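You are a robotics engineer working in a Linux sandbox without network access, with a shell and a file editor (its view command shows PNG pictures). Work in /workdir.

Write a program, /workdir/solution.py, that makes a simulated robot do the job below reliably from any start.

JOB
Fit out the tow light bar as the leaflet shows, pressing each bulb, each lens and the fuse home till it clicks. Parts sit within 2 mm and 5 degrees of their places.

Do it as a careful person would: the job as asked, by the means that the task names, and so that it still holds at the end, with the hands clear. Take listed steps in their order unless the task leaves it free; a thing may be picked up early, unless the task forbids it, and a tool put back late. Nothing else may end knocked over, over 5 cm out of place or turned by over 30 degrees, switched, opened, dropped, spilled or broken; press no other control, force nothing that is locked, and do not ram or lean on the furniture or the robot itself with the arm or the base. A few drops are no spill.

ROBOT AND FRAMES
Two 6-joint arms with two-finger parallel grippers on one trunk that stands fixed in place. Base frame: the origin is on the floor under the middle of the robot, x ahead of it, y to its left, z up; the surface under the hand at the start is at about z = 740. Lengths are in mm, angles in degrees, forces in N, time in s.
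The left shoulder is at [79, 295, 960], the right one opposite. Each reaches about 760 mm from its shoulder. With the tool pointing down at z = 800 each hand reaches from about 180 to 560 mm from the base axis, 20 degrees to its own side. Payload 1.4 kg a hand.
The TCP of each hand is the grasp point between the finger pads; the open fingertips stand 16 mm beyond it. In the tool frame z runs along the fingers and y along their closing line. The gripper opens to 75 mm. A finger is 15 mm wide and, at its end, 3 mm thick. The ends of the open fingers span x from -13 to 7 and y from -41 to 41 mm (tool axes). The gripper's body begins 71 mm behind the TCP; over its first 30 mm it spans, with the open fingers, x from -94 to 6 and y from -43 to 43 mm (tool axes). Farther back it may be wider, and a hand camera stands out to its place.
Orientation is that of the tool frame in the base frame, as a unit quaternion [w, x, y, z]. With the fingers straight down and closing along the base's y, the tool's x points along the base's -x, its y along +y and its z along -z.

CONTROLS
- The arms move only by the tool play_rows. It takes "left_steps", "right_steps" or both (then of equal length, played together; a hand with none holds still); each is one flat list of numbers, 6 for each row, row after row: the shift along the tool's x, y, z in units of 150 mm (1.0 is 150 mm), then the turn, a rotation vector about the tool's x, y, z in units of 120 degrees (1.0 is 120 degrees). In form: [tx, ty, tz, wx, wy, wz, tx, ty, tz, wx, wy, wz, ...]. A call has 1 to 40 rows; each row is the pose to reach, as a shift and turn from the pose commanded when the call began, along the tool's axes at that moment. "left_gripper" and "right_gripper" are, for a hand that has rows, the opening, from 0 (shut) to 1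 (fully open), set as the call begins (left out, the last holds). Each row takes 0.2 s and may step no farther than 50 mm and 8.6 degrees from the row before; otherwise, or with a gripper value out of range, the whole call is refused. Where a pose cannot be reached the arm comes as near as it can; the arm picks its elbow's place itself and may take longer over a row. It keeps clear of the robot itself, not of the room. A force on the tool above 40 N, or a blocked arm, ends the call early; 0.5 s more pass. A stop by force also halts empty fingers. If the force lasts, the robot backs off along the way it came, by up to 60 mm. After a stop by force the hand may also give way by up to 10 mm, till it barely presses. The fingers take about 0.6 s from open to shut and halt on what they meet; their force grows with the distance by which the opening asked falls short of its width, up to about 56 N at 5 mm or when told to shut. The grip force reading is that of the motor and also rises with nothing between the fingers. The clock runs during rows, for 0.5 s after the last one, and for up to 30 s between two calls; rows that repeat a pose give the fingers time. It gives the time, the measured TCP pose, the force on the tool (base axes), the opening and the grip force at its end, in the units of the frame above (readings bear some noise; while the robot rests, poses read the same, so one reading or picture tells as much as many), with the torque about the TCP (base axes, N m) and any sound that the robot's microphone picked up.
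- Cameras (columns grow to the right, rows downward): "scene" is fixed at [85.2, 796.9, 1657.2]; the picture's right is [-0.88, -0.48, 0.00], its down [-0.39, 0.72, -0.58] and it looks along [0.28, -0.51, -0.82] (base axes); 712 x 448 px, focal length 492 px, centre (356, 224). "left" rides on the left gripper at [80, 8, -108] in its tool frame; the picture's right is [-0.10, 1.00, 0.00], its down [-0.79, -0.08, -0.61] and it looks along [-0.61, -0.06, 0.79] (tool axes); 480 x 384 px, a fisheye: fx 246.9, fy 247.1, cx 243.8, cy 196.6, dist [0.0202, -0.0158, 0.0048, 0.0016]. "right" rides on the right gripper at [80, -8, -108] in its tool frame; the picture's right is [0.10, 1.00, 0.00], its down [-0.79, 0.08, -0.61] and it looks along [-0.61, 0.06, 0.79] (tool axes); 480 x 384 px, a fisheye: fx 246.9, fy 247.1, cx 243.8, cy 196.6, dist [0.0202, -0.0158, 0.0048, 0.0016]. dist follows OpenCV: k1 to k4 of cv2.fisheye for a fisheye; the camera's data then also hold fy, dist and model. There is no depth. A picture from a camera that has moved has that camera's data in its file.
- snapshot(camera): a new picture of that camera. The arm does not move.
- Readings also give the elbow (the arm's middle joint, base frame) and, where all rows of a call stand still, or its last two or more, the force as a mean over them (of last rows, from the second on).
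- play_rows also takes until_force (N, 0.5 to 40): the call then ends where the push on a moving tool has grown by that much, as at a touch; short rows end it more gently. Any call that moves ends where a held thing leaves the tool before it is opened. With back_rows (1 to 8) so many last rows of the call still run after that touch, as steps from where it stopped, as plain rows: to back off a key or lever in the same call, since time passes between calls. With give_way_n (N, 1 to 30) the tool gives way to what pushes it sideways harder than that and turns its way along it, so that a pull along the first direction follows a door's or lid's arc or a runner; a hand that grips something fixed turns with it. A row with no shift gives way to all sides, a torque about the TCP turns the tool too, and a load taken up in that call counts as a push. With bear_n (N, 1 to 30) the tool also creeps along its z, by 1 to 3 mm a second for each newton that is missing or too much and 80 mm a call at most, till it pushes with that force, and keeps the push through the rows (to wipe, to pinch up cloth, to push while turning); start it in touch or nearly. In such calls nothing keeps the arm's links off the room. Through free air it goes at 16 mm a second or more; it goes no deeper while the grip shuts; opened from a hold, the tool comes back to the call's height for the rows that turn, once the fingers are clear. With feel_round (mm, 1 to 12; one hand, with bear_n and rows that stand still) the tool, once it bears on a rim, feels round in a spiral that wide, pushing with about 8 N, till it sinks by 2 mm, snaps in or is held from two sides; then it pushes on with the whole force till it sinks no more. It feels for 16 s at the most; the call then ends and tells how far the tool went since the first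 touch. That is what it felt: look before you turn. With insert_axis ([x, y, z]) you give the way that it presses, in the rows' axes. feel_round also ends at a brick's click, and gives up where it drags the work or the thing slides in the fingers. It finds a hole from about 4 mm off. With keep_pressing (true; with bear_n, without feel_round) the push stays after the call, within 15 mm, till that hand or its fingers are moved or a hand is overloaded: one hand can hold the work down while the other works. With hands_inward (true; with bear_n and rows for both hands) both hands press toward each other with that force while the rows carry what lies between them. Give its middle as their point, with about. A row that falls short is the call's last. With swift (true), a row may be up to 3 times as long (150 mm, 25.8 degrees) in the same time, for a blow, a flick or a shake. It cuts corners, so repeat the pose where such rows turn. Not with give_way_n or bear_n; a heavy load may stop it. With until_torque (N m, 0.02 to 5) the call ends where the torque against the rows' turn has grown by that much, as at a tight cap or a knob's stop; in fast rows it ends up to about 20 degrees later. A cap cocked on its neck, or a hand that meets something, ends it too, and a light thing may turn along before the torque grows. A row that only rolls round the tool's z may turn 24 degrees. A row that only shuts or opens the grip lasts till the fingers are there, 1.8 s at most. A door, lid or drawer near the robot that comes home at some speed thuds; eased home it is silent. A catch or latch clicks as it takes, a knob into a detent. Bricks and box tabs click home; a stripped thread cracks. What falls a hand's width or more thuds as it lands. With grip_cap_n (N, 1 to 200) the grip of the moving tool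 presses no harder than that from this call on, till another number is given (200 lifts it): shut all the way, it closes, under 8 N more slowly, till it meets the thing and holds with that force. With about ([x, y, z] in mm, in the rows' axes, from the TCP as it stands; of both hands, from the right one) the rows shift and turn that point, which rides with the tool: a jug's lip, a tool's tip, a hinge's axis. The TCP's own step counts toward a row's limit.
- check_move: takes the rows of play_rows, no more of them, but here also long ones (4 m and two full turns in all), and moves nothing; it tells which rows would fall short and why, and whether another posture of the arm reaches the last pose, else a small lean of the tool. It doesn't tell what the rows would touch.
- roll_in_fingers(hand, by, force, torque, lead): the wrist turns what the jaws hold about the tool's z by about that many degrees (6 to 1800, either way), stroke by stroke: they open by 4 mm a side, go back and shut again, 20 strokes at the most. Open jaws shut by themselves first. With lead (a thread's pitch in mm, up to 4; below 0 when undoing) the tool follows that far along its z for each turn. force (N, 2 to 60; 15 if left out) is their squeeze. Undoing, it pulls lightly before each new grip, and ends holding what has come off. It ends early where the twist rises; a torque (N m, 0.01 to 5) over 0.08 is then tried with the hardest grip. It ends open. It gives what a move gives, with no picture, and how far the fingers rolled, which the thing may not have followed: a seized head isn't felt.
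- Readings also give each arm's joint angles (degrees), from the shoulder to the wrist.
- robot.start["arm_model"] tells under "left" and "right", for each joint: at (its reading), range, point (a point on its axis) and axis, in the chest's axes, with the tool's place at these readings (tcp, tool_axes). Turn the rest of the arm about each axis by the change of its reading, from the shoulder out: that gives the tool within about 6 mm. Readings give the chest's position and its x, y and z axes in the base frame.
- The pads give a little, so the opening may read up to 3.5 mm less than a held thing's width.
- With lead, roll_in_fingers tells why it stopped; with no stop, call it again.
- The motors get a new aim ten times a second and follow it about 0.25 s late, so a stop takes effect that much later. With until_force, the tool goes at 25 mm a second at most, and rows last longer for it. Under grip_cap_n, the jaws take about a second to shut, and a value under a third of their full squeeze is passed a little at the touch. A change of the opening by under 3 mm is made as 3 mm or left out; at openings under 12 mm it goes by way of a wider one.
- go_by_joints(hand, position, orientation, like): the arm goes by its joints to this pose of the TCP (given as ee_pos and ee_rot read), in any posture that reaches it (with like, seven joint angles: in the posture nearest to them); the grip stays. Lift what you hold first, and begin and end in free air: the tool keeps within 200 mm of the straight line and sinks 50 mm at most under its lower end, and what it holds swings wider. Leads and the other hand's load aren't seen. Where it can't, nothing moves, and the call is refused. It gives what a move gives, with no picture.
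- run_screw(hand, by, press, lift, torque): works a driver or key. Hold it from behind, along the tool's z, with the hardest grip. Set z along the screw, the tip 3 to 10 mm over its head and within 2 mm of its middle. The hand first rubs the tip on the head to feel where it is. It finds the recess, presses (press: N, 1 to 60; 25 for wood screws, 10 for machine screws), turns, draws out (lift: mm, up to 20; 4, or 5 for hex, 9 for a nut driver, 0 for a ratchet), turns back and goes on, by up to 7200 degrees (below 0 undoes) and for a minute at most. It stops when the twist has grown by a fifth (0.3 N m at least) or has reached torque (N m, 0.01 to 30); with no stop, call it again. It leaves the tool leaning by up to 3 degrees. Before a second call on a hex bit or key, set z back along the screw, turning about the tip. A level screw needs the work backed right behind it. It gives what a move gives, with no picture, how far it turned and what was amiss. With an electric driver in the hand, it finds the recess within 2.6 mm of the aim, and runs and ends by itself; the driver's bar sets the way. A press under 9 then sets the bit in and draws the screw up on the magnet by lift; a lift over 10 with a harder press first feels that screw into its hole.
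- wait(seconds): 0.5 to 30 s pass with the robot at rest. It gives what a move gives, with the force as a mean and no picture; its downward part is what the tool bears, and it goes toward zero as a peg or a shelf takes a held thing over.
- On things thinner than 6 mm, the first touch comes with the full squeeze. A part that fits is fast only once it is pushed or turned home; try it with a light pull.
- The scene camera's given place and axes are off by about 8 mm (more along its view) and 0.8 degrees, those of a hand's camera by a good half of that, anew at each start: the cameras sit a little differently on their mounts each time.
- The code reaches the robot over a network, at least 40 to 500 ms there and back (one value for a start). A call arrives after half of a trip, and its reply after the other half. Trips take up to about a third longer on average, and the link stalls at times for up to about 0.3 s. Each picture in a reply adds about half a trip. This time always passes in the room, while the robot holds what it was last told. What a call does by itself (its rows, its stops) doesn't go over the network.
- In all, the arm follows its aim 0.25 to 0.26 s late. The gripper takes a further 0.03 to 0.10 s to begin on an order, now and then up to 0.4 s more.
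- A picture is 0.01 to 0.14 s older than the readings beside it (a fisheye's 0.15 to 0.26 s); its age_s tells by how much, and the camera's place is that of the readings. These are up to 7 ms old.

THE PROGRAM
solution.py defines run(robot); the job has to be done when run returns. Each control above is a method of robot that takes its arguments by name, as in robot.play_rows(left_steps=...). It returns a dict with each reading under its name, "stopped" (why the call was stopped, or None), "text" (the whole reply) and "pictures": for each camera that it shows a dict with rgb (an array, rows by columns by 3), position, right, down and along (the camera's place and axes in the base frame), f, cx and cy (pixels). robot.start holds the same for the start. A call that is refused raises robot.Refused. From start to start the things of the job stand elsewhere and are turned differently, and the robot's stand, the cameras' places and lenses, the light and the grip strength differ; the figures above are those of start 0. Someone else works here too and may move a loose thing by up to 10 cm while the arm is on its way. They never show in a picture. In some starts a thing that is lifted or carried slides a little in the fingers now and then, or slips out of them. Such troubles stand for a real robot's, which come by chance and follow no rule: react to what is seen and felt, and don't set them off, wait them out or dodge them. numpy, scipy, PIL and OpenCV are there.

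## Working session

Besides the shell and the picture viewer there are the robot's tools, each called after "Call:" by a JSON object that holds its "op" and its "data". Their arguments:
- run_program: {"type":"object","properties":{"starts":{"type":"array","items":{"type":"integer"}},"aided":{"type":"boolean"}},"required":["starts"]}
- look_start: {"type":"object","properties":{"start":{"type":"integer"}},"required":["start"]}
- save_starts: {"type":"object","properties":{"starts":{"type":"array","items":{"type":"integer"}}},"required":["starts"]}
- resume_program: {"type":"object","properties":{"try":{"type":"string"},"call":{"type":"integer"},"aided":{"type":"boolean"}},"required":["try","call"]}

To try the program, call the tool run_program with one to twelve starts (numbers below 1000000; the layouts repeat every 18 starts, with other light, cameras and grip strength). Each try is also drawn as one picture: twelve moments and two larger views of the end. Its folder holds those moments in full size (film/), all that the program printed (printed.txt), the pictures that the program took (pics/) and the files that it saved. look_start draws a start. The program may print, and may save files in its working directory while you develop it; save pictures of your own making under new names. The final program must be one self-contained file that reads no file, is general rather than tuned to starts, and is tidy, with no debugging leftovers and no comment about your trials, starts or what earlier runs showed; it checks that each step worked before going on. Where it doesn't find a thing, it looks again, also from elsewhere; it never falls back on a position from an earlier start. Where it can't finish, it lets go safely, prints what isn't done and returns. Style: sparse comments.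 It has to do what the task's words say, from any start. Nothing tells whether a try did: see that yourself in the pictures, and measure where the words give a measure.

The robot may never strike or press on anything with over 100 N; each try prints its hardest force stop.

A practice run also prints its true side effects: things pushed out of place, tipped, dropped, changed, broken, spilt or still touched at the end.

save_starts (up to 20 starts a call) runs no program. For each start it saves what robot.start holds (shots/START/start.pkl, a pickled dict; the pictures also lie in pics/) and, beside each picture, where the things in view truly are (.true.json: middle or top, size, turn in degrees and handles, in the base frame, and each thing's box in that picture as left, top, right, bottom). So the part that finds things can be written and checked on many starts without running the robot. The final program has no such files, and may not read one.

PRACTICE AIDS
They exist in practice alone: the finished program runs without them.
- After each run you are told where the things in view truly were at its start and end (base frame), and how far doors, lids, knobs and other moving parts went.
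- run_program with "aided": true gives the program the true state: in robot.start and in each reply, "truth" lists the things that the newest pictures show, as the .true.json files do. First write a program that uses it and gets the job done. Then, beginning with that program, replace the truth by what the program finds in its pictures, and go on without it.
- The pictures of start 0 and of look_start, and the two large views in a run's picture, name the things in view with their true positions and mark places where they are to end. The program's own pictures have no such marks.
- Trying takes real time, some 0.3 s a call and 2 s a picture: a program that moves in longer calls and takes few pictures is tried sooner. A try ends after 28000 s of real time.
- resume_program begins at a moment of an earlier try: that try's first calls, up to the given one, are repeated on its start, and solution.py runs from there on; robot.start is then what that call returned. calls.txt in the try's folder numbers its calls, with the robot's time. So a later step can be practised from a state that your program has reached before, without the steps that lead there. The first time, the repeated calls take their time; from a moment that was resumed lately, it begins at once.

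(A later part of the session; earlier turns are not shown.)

View /workdir/chk601.png

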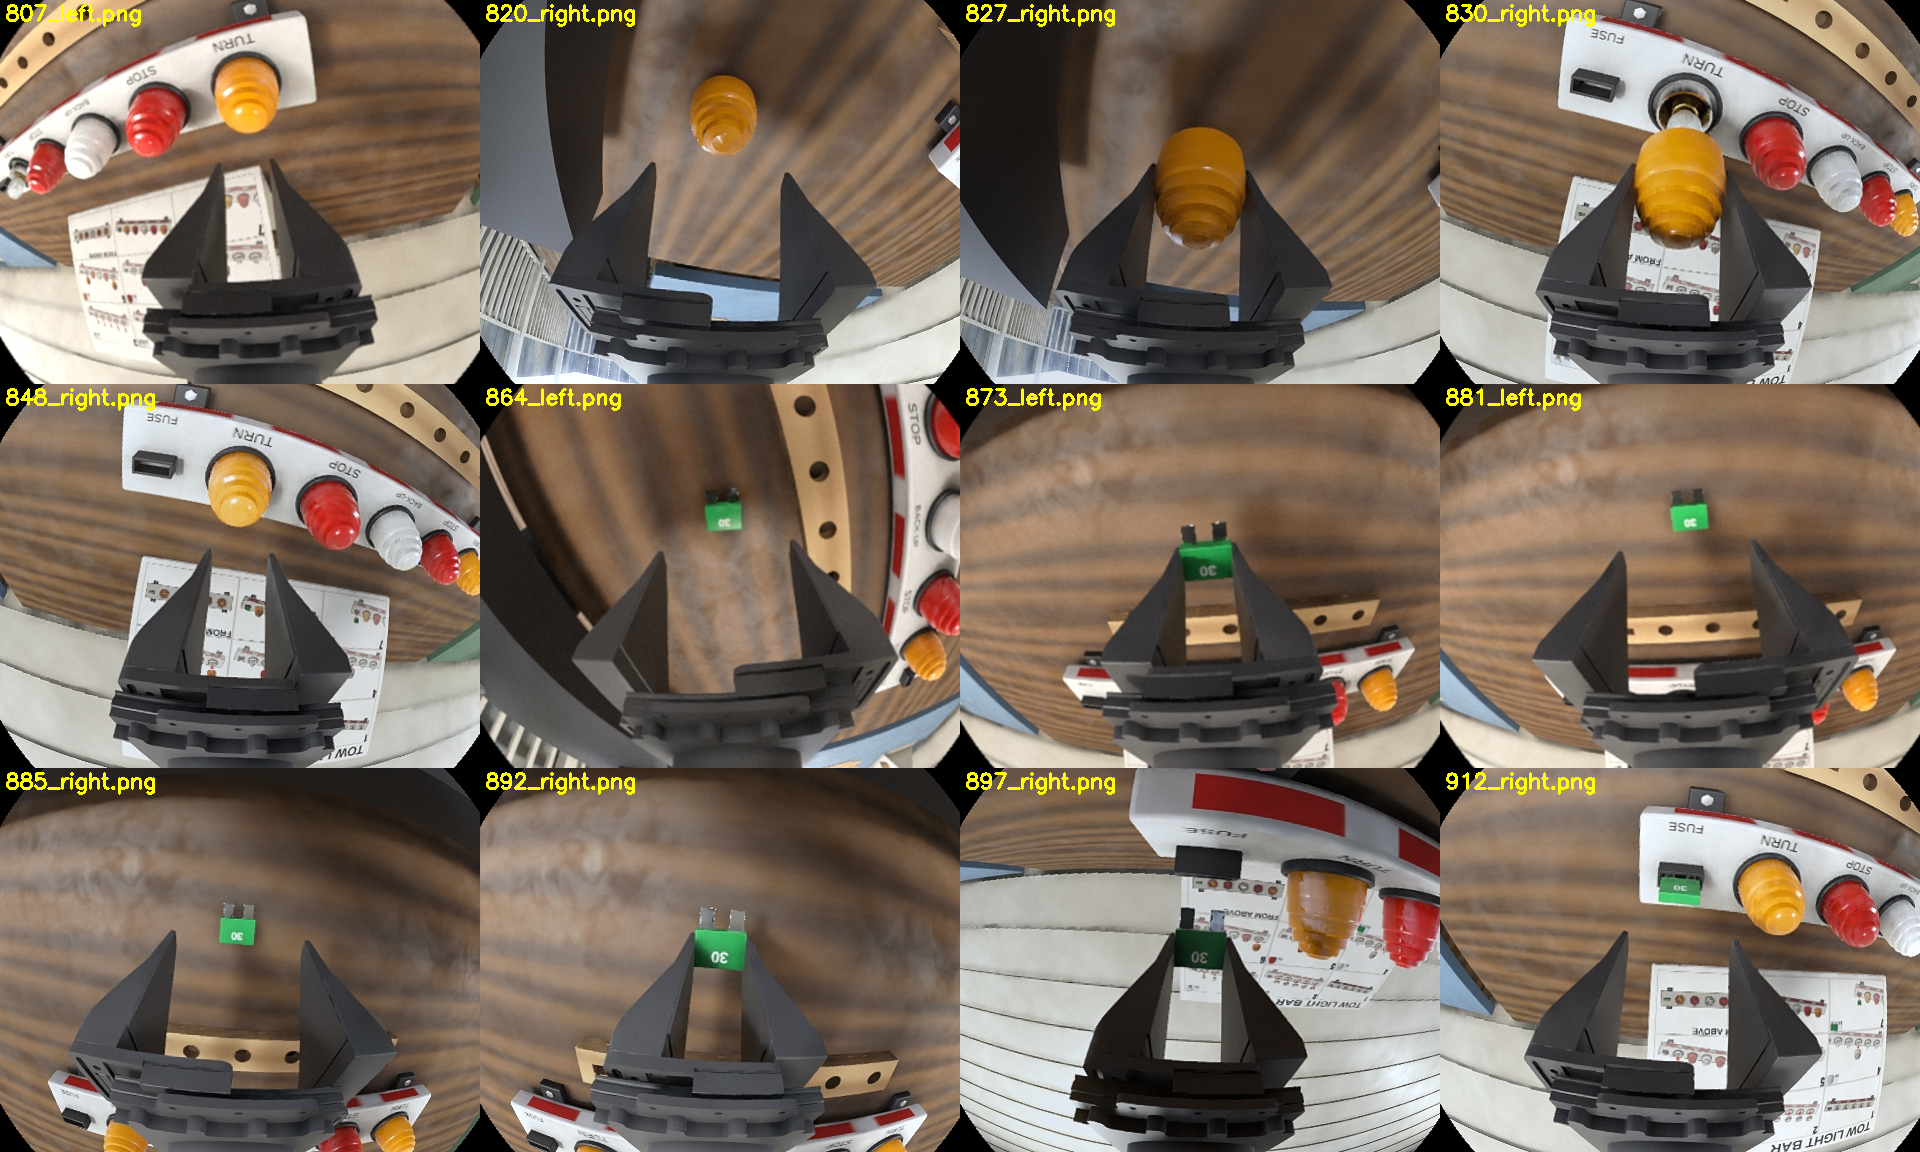

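View /workdir/chk_ends.png

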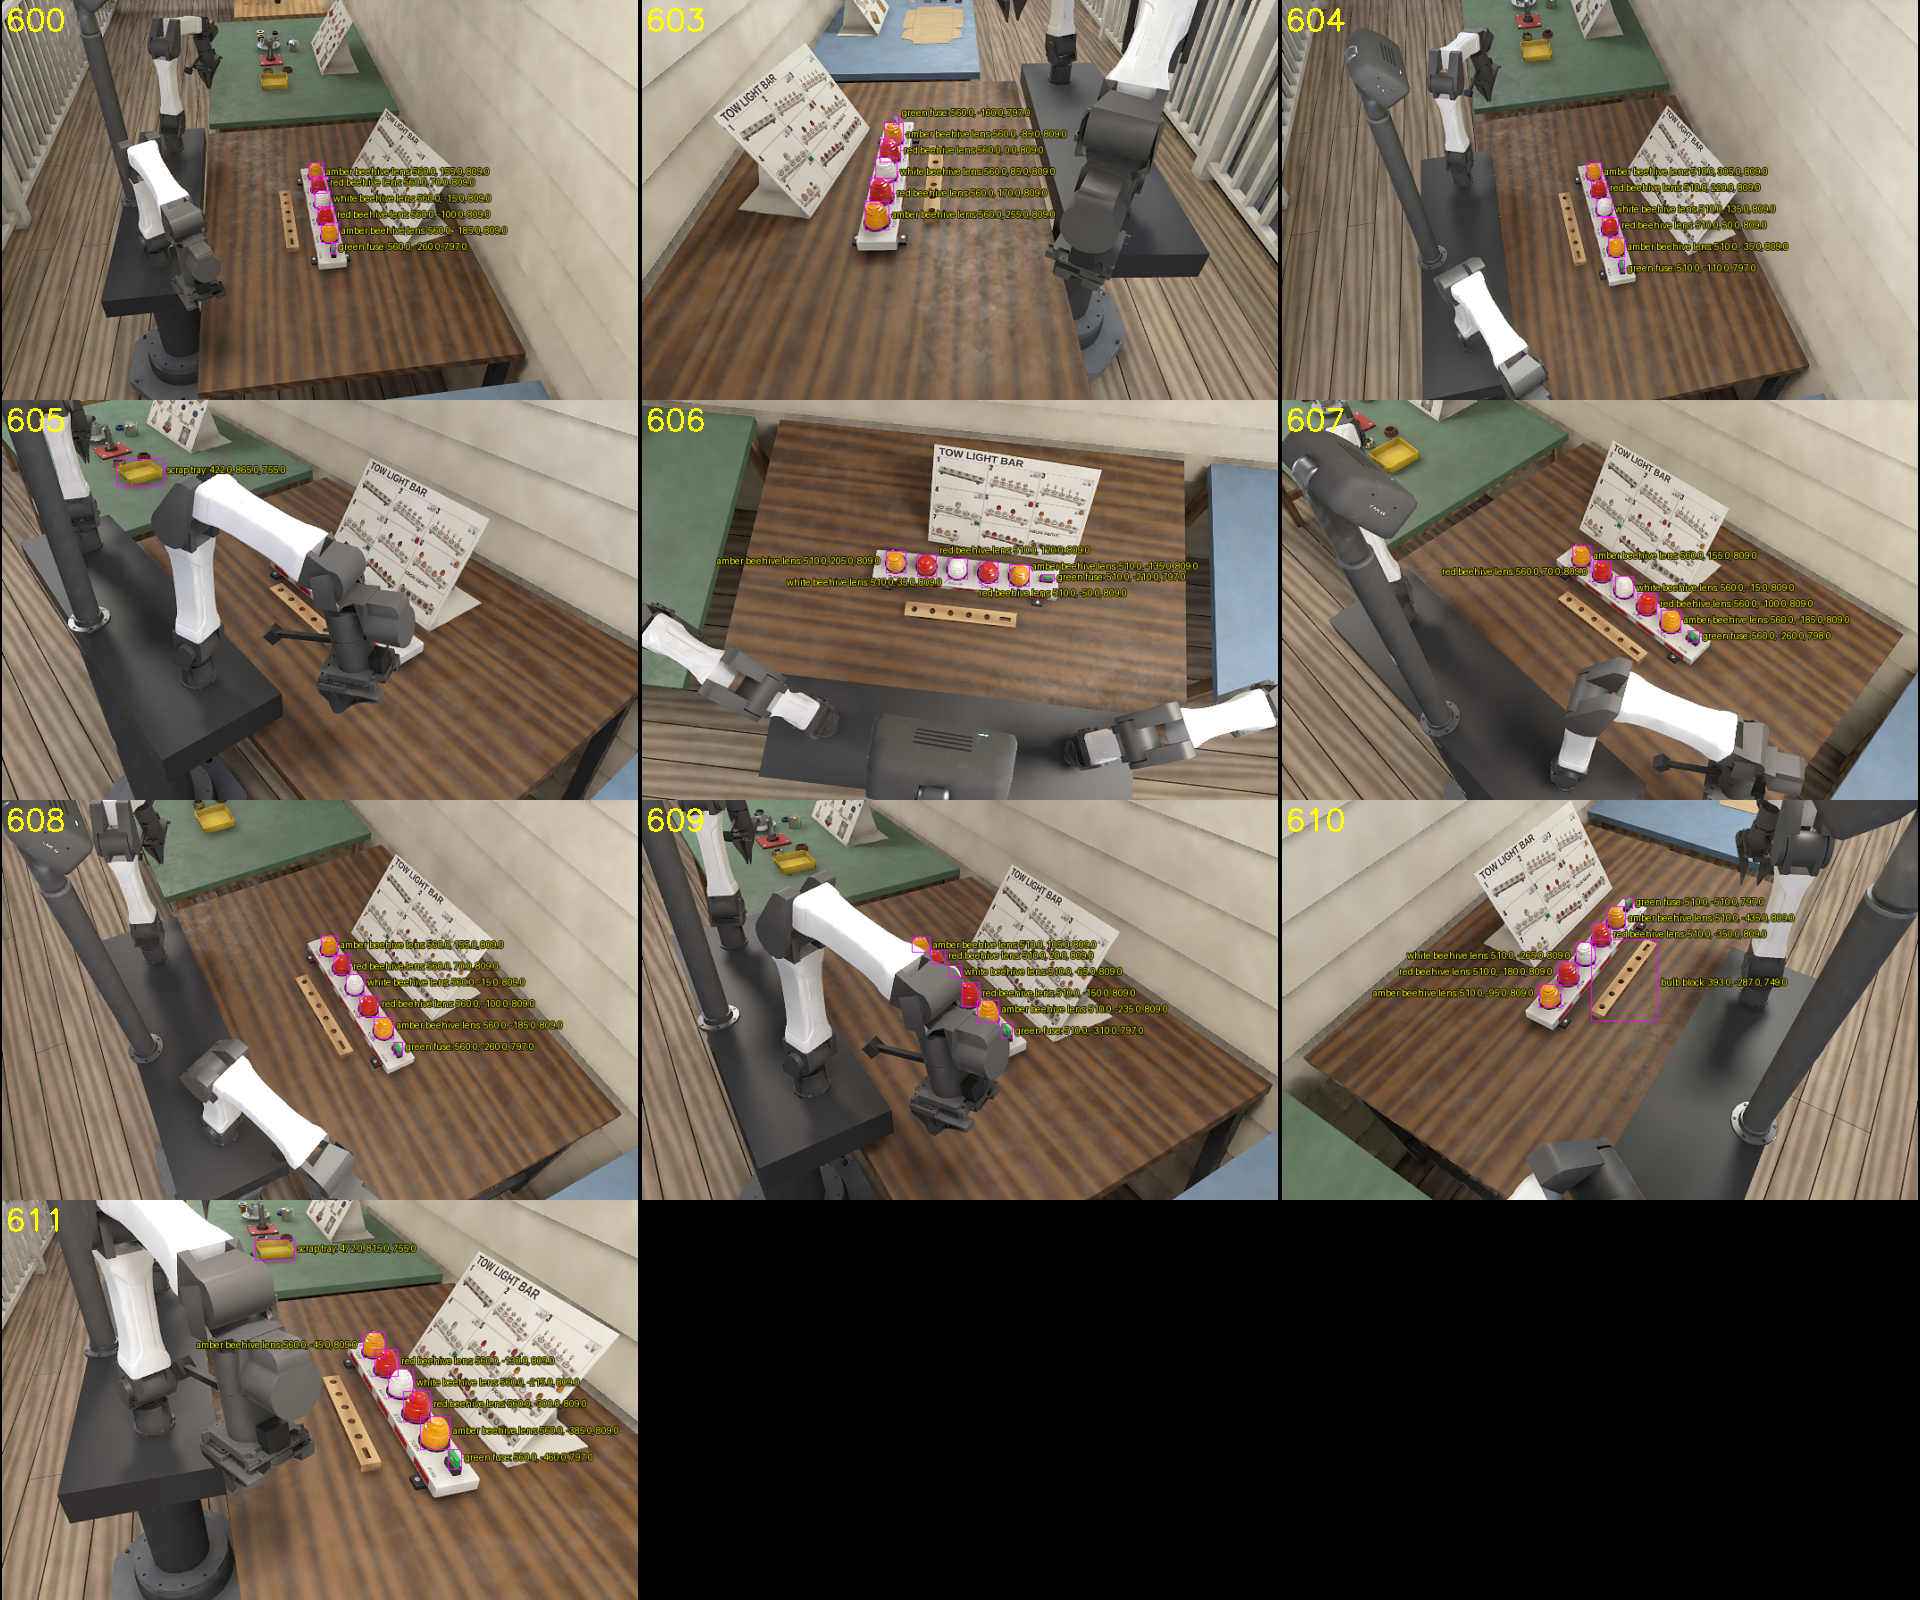

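```bash
cd /workdir && sed -n 1725,1911p solution.py
```

```text
            self.check_load(arm, arm.look(), touched=True)
            if norm(arm.load.place - held) > SLIPPED:
                raise Trouble(f"the {slot.kind.name} has turned or slipped in the fingers")
        raise Trouble(f"{slot.name} does not go in")

    def bear_down(self, arm, tool, steer=0.0):
        """Pushes straight down from a pose, harder and harder till something clicks, steering against any drift."""
        point, aside = tool[:3] @ np.r_[PRESS_POINT, 1], np.zeros(2)
        for force in np.arange(8, HARDEST_PRESS + 1, 4):
            gap = arm.pose[:3] @ np.r_[PRESS_POINT, 1] - point
            if self.has_clicked() or gap[2] < -18 or norm(gap[:2]) > 12:
                break
            aside -= steer * (force > 8) * gap[:2].clip(-3, 3)
            arm.press(shift(*aside, gap[2]) @ tool, point, force)

    def press_top(self, part, last):
        """Presses a bulb or lens home with the fingertips. Tells whether it was there."""
        arm, tool = self.planner.pressing(part, last, PRESS_OPENING, 0, range(0, 360, 10))
        self.go(arm, arm.model.joints(shift(z=40) @ tool), PRESS_OPENING)
        self.look(arm)
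        arm.glide(shift(z=16) @ tool)
        arm.settle(shift(z=12) @ tool, 1.2, 2)
        arm.reach(shift(z=-12) @ tool, 4.0)
        height = float((arm.pose - tool)[2] @ np.r_[PRESS_POINT, 1])
        if -5 < height < 14:
            self.bear_down(arm, tool, 0.8 * (part.kind is BULB))
        arm.relax()
        arm.rise(HOVER - 20)
        return height > -5

    def press_held(self, part, last):
        """Takes the fuse anew from above and presses it home. Tells whether it was there.

        If it has tipped over in its holder, the second, deeper hold on its faces stands it up.
        """
        for depth, headings in ((5, (0, 90, 180, 270)), (11, (90, 270))):
            arm, tool = self.planner.pressing(part, last, HOLD_OPENING, depth, headings)
            self.go(arm, arm.model.joints(shift(z=50) @ tool), HOLD_OPENING)
            self.look(arm)
            self.descend(arm, tool)
            arm.grip(0, 7, grip_cap_n=HOLD_SQUEEZE)
            there = any(abs(arm.opening - width) < 3 for width in (FUSE.width, FUSE_ON_EDGE.width))
            if there:
                self.bear_down(arm, tool)
            arm.relax()
            arm.grip(arm.opening + 2 * FINGER_GAP + 2)
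            arm.rise(HOVER - 20)
            if there:
                return True
        return False

    def has_clicked(self):
        return sum(arm.clicks for arm in self.arms) > self.clicks

    def find_cup(self, part, arm):
        """Sees whether a cup is on the socket, and how it sits."""
        socket, sigmas = part.place * (1, 1, 0), [(1, 1, 1, 0.03, 0.03, 0.01), (2.5, 2.5, 2.5, 0.15, 0.15, 0.01)]
        cocked = part.pose @ spin(np.arange(0, 360, 60) * DEG) @ shift(6, 0, 8) @ frame(rot([0, 25 * DEG, 0]))
        for _ in range(2):
            view = self.look(arm)
            score, pose = match(view, part.pose, CUP.details(view, part.pose), sigmas, self.random)
            rival, tipped = max((match(view, guess, CUP.details(view, guess), sigmas[1:], self.random) for guess in cocked),
                                key=lambda result: result[0])
            if rival > score + 5 and dark_share(view, socket, 0.5) > 0.2:
                part.pose = tipped
                return True
            if dark_share(view, socket, 0.3) > 0.1:
                if pose[2, 3] > part.place[2] + 4 or pose[2, 2] < np.cos(8 * DEG):
                    part.pose = pose
                return True
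            for q in Lookouts(arm, self.scene, self.random).covering(part.place + circle(20, 12), [], 1):
                self.go(arm, q)
        return False

    def finish(self, slot, arm):
        """Sees to it that what was left at a slot is home; if it is not, it counts as loose again."""
        part = Part(slot.kind, slot.pose, 1.5)
        self.scene.fitted.append(part)
        for _ in range(2):
            part.pose = slot.pose
            there = self.attempt({CUP: self.find_cup, FUSE: self.press_held}.get(slot.kind, self.press_top), part, arm)
            if there and np.allclose(part.pose, slot.pose) if slot.kind is CUP else self.has_clicked():
                return True
            if there is False:
                break
            self.planner.mishaps.append(copy.copy(part))
        self.scene.fitted.remove(part)
        if there is not False:
            self.scene.loose.append(part)
        report(f"{slot.name} is not home")
        self.scene.expect_fallen(slot.kind)
        self.attempt(self.inspect, arm, slot.place, 110, 3)
        return False

    # The work

    def carry(self, move):
        """Tells whether the part has gone to its goal."""
        self.place = move.part.place
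        self.hover(move)
        if move.part.kind in STANDING or not move.width:
            self.nudge(move)
            return False
        self.take(move)
        (self.insert if move.slot else self.set_down)(move)
        return True

    def get_clear(self, arm):
        """Frees the hand after trouble. A part that is down in a slot, or stuck, is left where it is."""
        arm.relax()
        if arm.load:
            self.check_load(arm)
            if any(slot.holds(arm.foot) for slot in self.steps[0]):
                self.release(arm)
        elif arm.opening < FULL_OPENING - 6 and arm.pose[2, 3] < 75:
            arm.grip(arm.opening + 2 * FINGER_GAP)
        for _ in range(4):
            higher = arm.backed(arm.pose, min(30, 135 - arm.pose[2, 3]))
            if arm.pose[2, 3] < 110 and joint_room(arm.joints(higher)) > -3 * DEG:
                arm.reach(higher, 8.0)
        if arm.load:
            self.check_load(arm, arm.look())
            self.set_down(self.planner.laying(arm))

    def attempt(self, step, *arguments):
        """Gives what the step gives; after trouble, None, with both hands empty and clear."""
        try:
            return step(*arguments)
        except Trouble as trouble:
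            report(trouble)
        for arm in self.arms:
            for tries_left in range(4, -1, -1):
                try:
                    self.get_clear(arm)
                    break
                except Trouble as trouble:
                    report(trouble)
                    if not tries_left:
                        raise

    def advance(self):
        """Makes one move, and tells whether it filled a slot."""
        slots, move = self.steps[0], self.planner.next_move(self.steps)
        if move.part is None:
            report(f"no {slots[0].kind.name} is in sight and in reach")
            self.scene.expect_fallen(slots[0].kind)
            self.attempt(self.search)
            return False
        self.clicks = sum(arm.clicks for arm in self.arms)
        carried = self.attempt(self.carry, move)
        if not carried:
            self.planner.mishaps.append(copy.copy(move.part))
        if not carried and move.part not in self.scene.loose:
            self.scene.expect_fallen(move.part.kind)
        for slot in slots:
            if norm((slot.place - self.place)[:2]) < 15:
                if move.part in self.scene.loose:
                    self.scene.loose.remove(move.part)
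                if self.finish(slot, move.arm):
                    slots.remove(slot)
                    return True
        if not carried:
            self.attempt(self.inspect, move.arm, self.place, 130, 4)
        return False

    def work(self):
        if not any(self.attempt(self.begin) for _ in range(3)):
            raise Trouble("the table could not be surveyed")
        while self.steps:
            if not any(self.advance() for _ in range(18)):
                raise Trouble(f"no {self.steps[0][0].kind.name} could be fitted")
            self.steps = [slots for slots in self.steps if slots]


def run(robot):
    job = Job(robot)
    try:
        job.work()
        print("All parts are fitted.")
    except Trouble as trouble:
        print("Stopped:", trouble)
        print("Not fitted:", ", ".join(slot.name for slots in job.steps for slot in slots))
    for arm in job.arms:
        try:
            job.park(arm)
        except Trouble as trouble:
            print("Not parked:", trouble)
```

```bash
cd /workdir && grep -n "held back" solution.py; sed -n 1015,1075p solution.py; for s in 600 602 603 605 606 607 609 610; do echo "== $s"; cat runs/044_start$s/printed.txt; done; ls runs/044_start610/film; python - <<'E'
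import glob,cv2,numpy as np
fs=sorted(glob.glob('runs/044_start610/film/*.png'))
ims=[]
for f in fs:
    im=cv2.imread(f); h,w=im.shape[:2]
    im=cv2.resize(im[int(h*.15):int(h*.8),int(w*.2):int(w*.8)],(640,436)); cv2.putText(im,f.split('/')[-1],(5,25),0,0.8,(0,255,255),2); ims.append(im)
cv2.imwrite('chk610.png',np.vstack([np.hstack(ims[i:i+3]) for i in range(0,12,3)]))
E
```

```text
1062:            raise Trouble(f"{self.side} arm: held back")

    def joints(self, pose):
        return self.model.joints(inv(self.fix) @ pose)

    def backed(self, tools, distance):
        """Poses on the way out from these: straight up or, beside the robot's plate, back along the fingers."""
        ahead = (self.model.base @ inv(self.model.placed()) @ tools)[..., :1, 3] - PLATE_EDGE
        share = np.clip((65 - ahead) / 10, 0, 1)
        return frame(p=distance * unit((1 - share) * UP - share * tools[..., :3, 2])) @ tools

    def call(self, name, **arguments):
        try:
            reply = getattr(self.robot, name)(**arguments)
        except self.robot.Refused as refusal:
            raise Trouble(f"{self.side} arm: {refusal}")
        self.clicks += bool(re.search("heard.*(snap|click)", reply["text"]))
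        return reply

    def play(self, aims, opening=None, **options):
        """Plays poses, given in the robot's own frame, as rows."""
        if opening is not None:
            options[self.side + "_gripper"] = float(np.clip(opening / FULL_OPENING, 0, 1))
        aims = [step for a, b in zip([self.aim] + aims, aims) for step in between(a, b)]
        for first in range(0, len(aims), 20):
            batch = np.array(aims[first:first + 20])
            rows = untwist(inv(self.aim) @ batch) / self.ROW_UNITS
            self.reading = self.call("play_rows", **{self.side + "_steps": rows.ravel().tolist()}, **options)
            self.aim = batch[-1]
            short = re.search(".*out of reach.*", self.reading["text"])
            if self.reading["stopped"] or short:
                self.aim, self.adrift = read_pose(self.reading, self.side), True
                raise Trouble(f"{self.side} arm: {self.reading['stopped'] or short[0]}")

    def move(self, q, stride, rests=1, **options):
        """Takes the aim straight to where these joints would put it."""
        aim, swing = self.aim_at(allowed(q)), np.abs(allowed(q) - self.aim_q).max()
        self.play(between(self.aim, aim, stride, stride * DEG / 3, 2 * swing / DEG / stride) + [aim] * rests, **options)

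    def reach(self, pose, stride, carry=np.inf, **options):
        """Moves straight by what the tool lacks of the pose, so that its lag is made up for, as far as carry."""
        lag = norm((self.aim - read_pose(self.reading, self.side))[:3, 3])
        self.move(self.joints(pose) + (self.aim_q - self.q) * min(1, carry / (lag + 1e-6)), stride, **options)

    def glide(self, pose, stride=12.0, carry=8.0, **options):
        self.reach(pose, stride, carry, **options)
        if norm(self.pose[:3, 3] - pose[:3, 3]) > 14:
            self.relax()
            raise Trouble(f"{self.side} arm: held back")

    def rise(self, height):
        """Backs out, at first only so far that nothing is torn if the hand is caught."""
        start = self.pose
        self.glide(self.backed(start, 22), 6.0, 0.0)
        self.glide(self.backed(start, height))

    def relax(self):
        self.move(self.q, 12.0)

    def settle(self, pose, within, tries=4):
        for _ in range(tries):
            gap = untwist(inv(self.pose) @ pose)
== 600
Setback: the cup is not between the fingers as it should be
All parts are fitted.
== 602
Setback: right arm: stopped in row 11 (right hand): the held thing left the tool; the commanded pose is now the measured one
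Setback: lost the amber lens
Setback: no amber lens is in sight and in reach
Setback: the fuse is not between the fingers as it should be
All parts are fitted.
== 603
Setback: no bulb is in sight and in reach
All parts are fitted.
== 605
Setback: the cup is not between the fingers as it should be
All parts are fitted.
== 606
Setback: the amber lens is no longer there
All parts are fitted.
== 607
Setback: the fingers do not get round the part
Setback: no room to take the bulb this way
Setback: the fingers do not get round the part
All parts are fitted.
== 609
Setback: the cup is not between the fingers as it should be
Setback: the fingers do not get round the part
All parts are fitted.
== 610
Setback: right arm: held back
All parts are fitted.
00_0s.png
01_37s.png
02_94s.png
03_158s.png
04_226s.png
05_366s.png
06_503s.png
07_784s.png
08_923s.png
09_1080s.png
10_1331s.png
11_1540s.png
```

View /workdir/chk610.png

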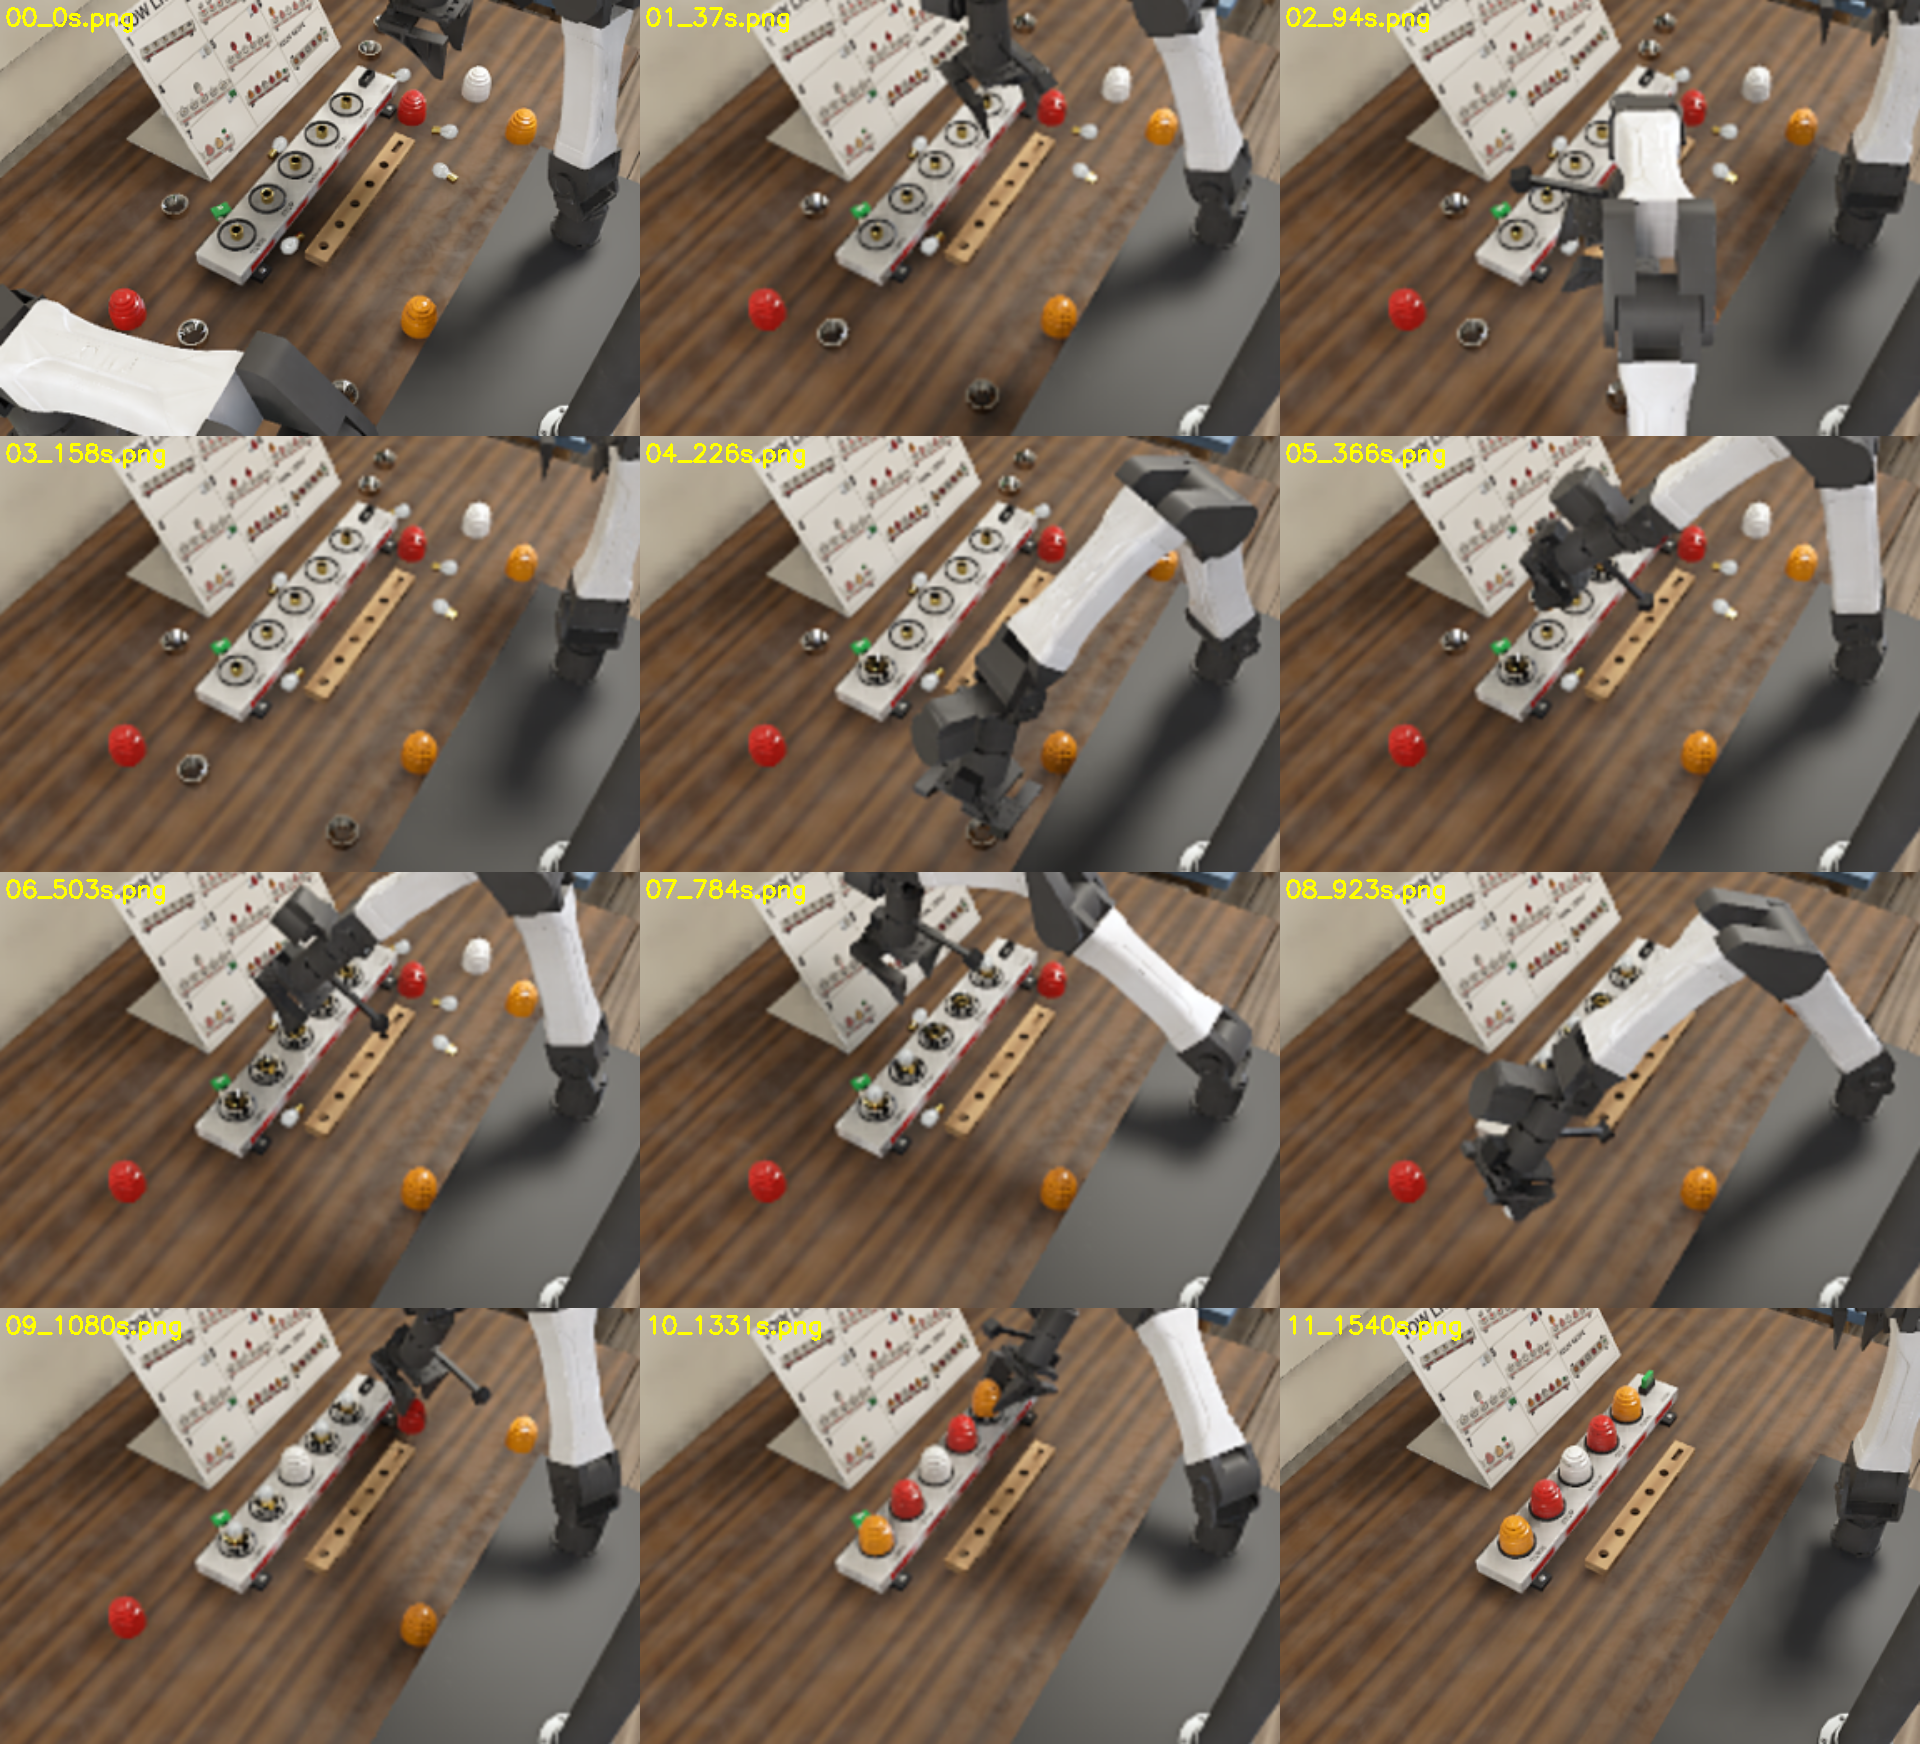

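```bash
cd /workdir && grep -n "not between the fingers\|do not get round\|no longer there\|lost the" solution.py; n=$(grep -n "not between the fingers" solution.py | head -1 | cut -d: -f1); sed -n $((n-32)),$((n+12))p solution.py; grep -n -v "play_rows$\|snapshot$" runs/044_start602/calls.txt | head; ls runs/044_start602/pics/*.png | sed 's/.*\///' | sort -n | tail -44 | tr '\n' ' '; python - <<'E'
import glob,re,cv2,numpy as np
fs=sorted((int(f.split('/')[-1].split('_')[0]),f) for f in glob.glob('runs/044_start602/pics/*.png'))
fs=[f for n,f in fs if 'scene' not in f][-42:]
ims=[]
for f in fs:
    im=cv2.resize(cv2.imread(f),(280,224)); cv2.putText(im,f.split('/')[-1],(5,16),0,0.5,(0,255,255),1); ims.append(im)
cv2.imwrite('chk602.png',np.vstack([np.hstack(ims[i:i+7]) for i in range(0,42,7)]))
E
```

```text
1581:            raise Trouble(f"lost the {load.kind.name}")
1614:            raise Trouble(f"the {part.kind.name} is no longer there")
1623:            raise Trouble("the fingers do not get round the part")
1632:            raise Trouble(f"the {part.kind.name} is not between the fingers as it should be")
            return room(tools, arm.balls(move.opening), scene.obstacles(but=part)).min()

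        planned, least = part.pose, min(clearance(), 5) - 4
        above = arm.model.joints(arm.backed(planned @ move.grip, HOVER))
        opening = FULL_OPENING if move.width else move.opening
        self.go(arm, above, opening)
        scene.update([self.look(arm)])
        if part in scene.loose and part.clarity < 0.2 and not part.on_bar:
            self.inspect(arm, part.place, 25, 2)
            self.go(arm, above, opening)
            self.look(arm)
            if part in scene.loose and not part.clarity and part.belief < 0.8:
                scene.loose.remove(part)
        if part not in scene.loose or norm((part.pose - planned)[:3, 3]) > 15:
            raise Trouble(f"the {part.kind.name} is no longer there")
        if clearance() < least:
            raise Trouble(f"no room to take the {part.kind.name} this way")

    def descend(self, arm, tool, allowance=4.0):
        for height, within in ((28, 1.5), (0, 0.9)):
            arm.glide(arm.backed(tool, height), 8.0)
            arm.settle(arm.backed(tool, height), within)
        if norm((arm.pose - tool)[:3, 3]) > allowance:
            raise Trouble("the fingers do not get round the part")

    def take(self, move):
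        arm, part = move.arm, move.part
        tool = part.pose @ move.grip
        arm.glide(arm.backed(tool, HOVER - 10), opening=move.opening)
        self.descend(arm, tool, 4.0 if move.slot else 6.5)
        arm.grip(0, 7, grip_cap_n=part.kind.squeeze)
        if not move.width - 5 < arm.opening < (move.width + 2 if move.slot else move.opening - 4):
            raise Trouble(f"the {part.kind.name} is not between the fingers as it should be")
        held = inv(arm.pose) @ part.pose
        held[1, 3] = inv(move.grip)[1, 3]
        self.scene.loose.remove(part)
        arm.load = Part(part.kind, held)
        arm.rise(30)
        self.check_load(arm, arm.look() if move.slot else None)
        arm.glide(arm.backed(tool, HOVER))

    def nudge(self, move):
        """Draws a part within reach, or tips a standing fuse over, by a stroke of the shut fingers."""
        start, end = move.part.pose @ move.grip, move.goal @ move.grip
        if move.part.kind in STANDING:
850_right.png 852_right.png 857_left.png 859_left.png 861_left.png 863_left.png 866_left.png 868_left.png 870_left.png 872_left.png 874_left.png 877_right.png 879_right.png 882_right.png 885_right.png 889_right.png 891_right.png 893_right.png 895_right.png 897_right.png 899_right.png 912_right.png 920_right.png 922_right.png 932_right.png 935_right.png 950_right.png 964_left.png 980_left.png 982_left.png 984_left.png 986_left.png 991_right.png 993_right.png 996_right.png 998_right.png 1008_right.png 1016_right.png 1019_right.png 1029_right.png 1034_right.png 1041_right.png 1047_right.png 1063_right.png 
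```

View /workdir/chk602.png

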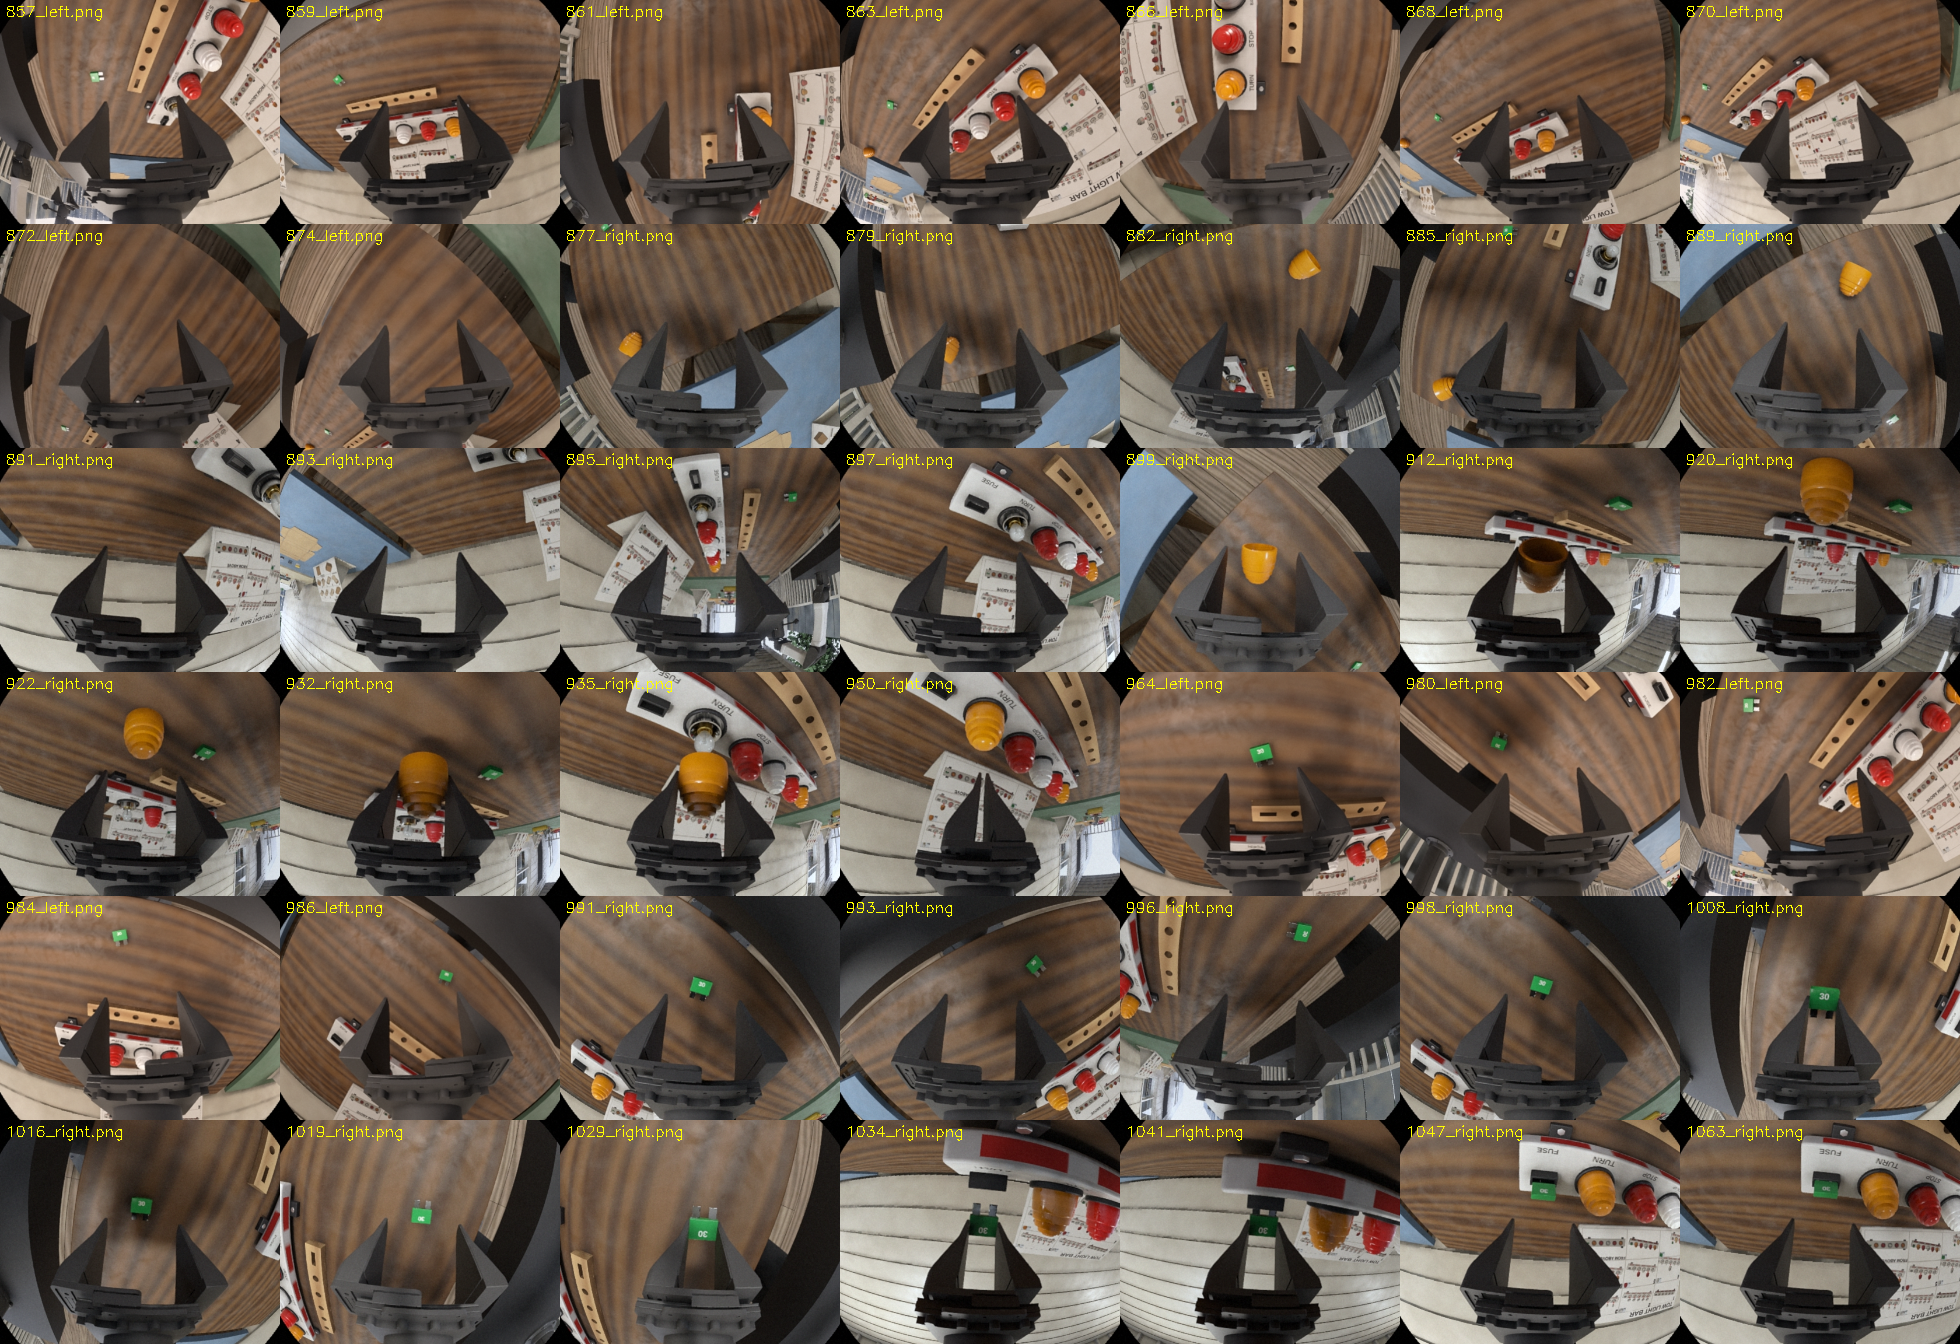

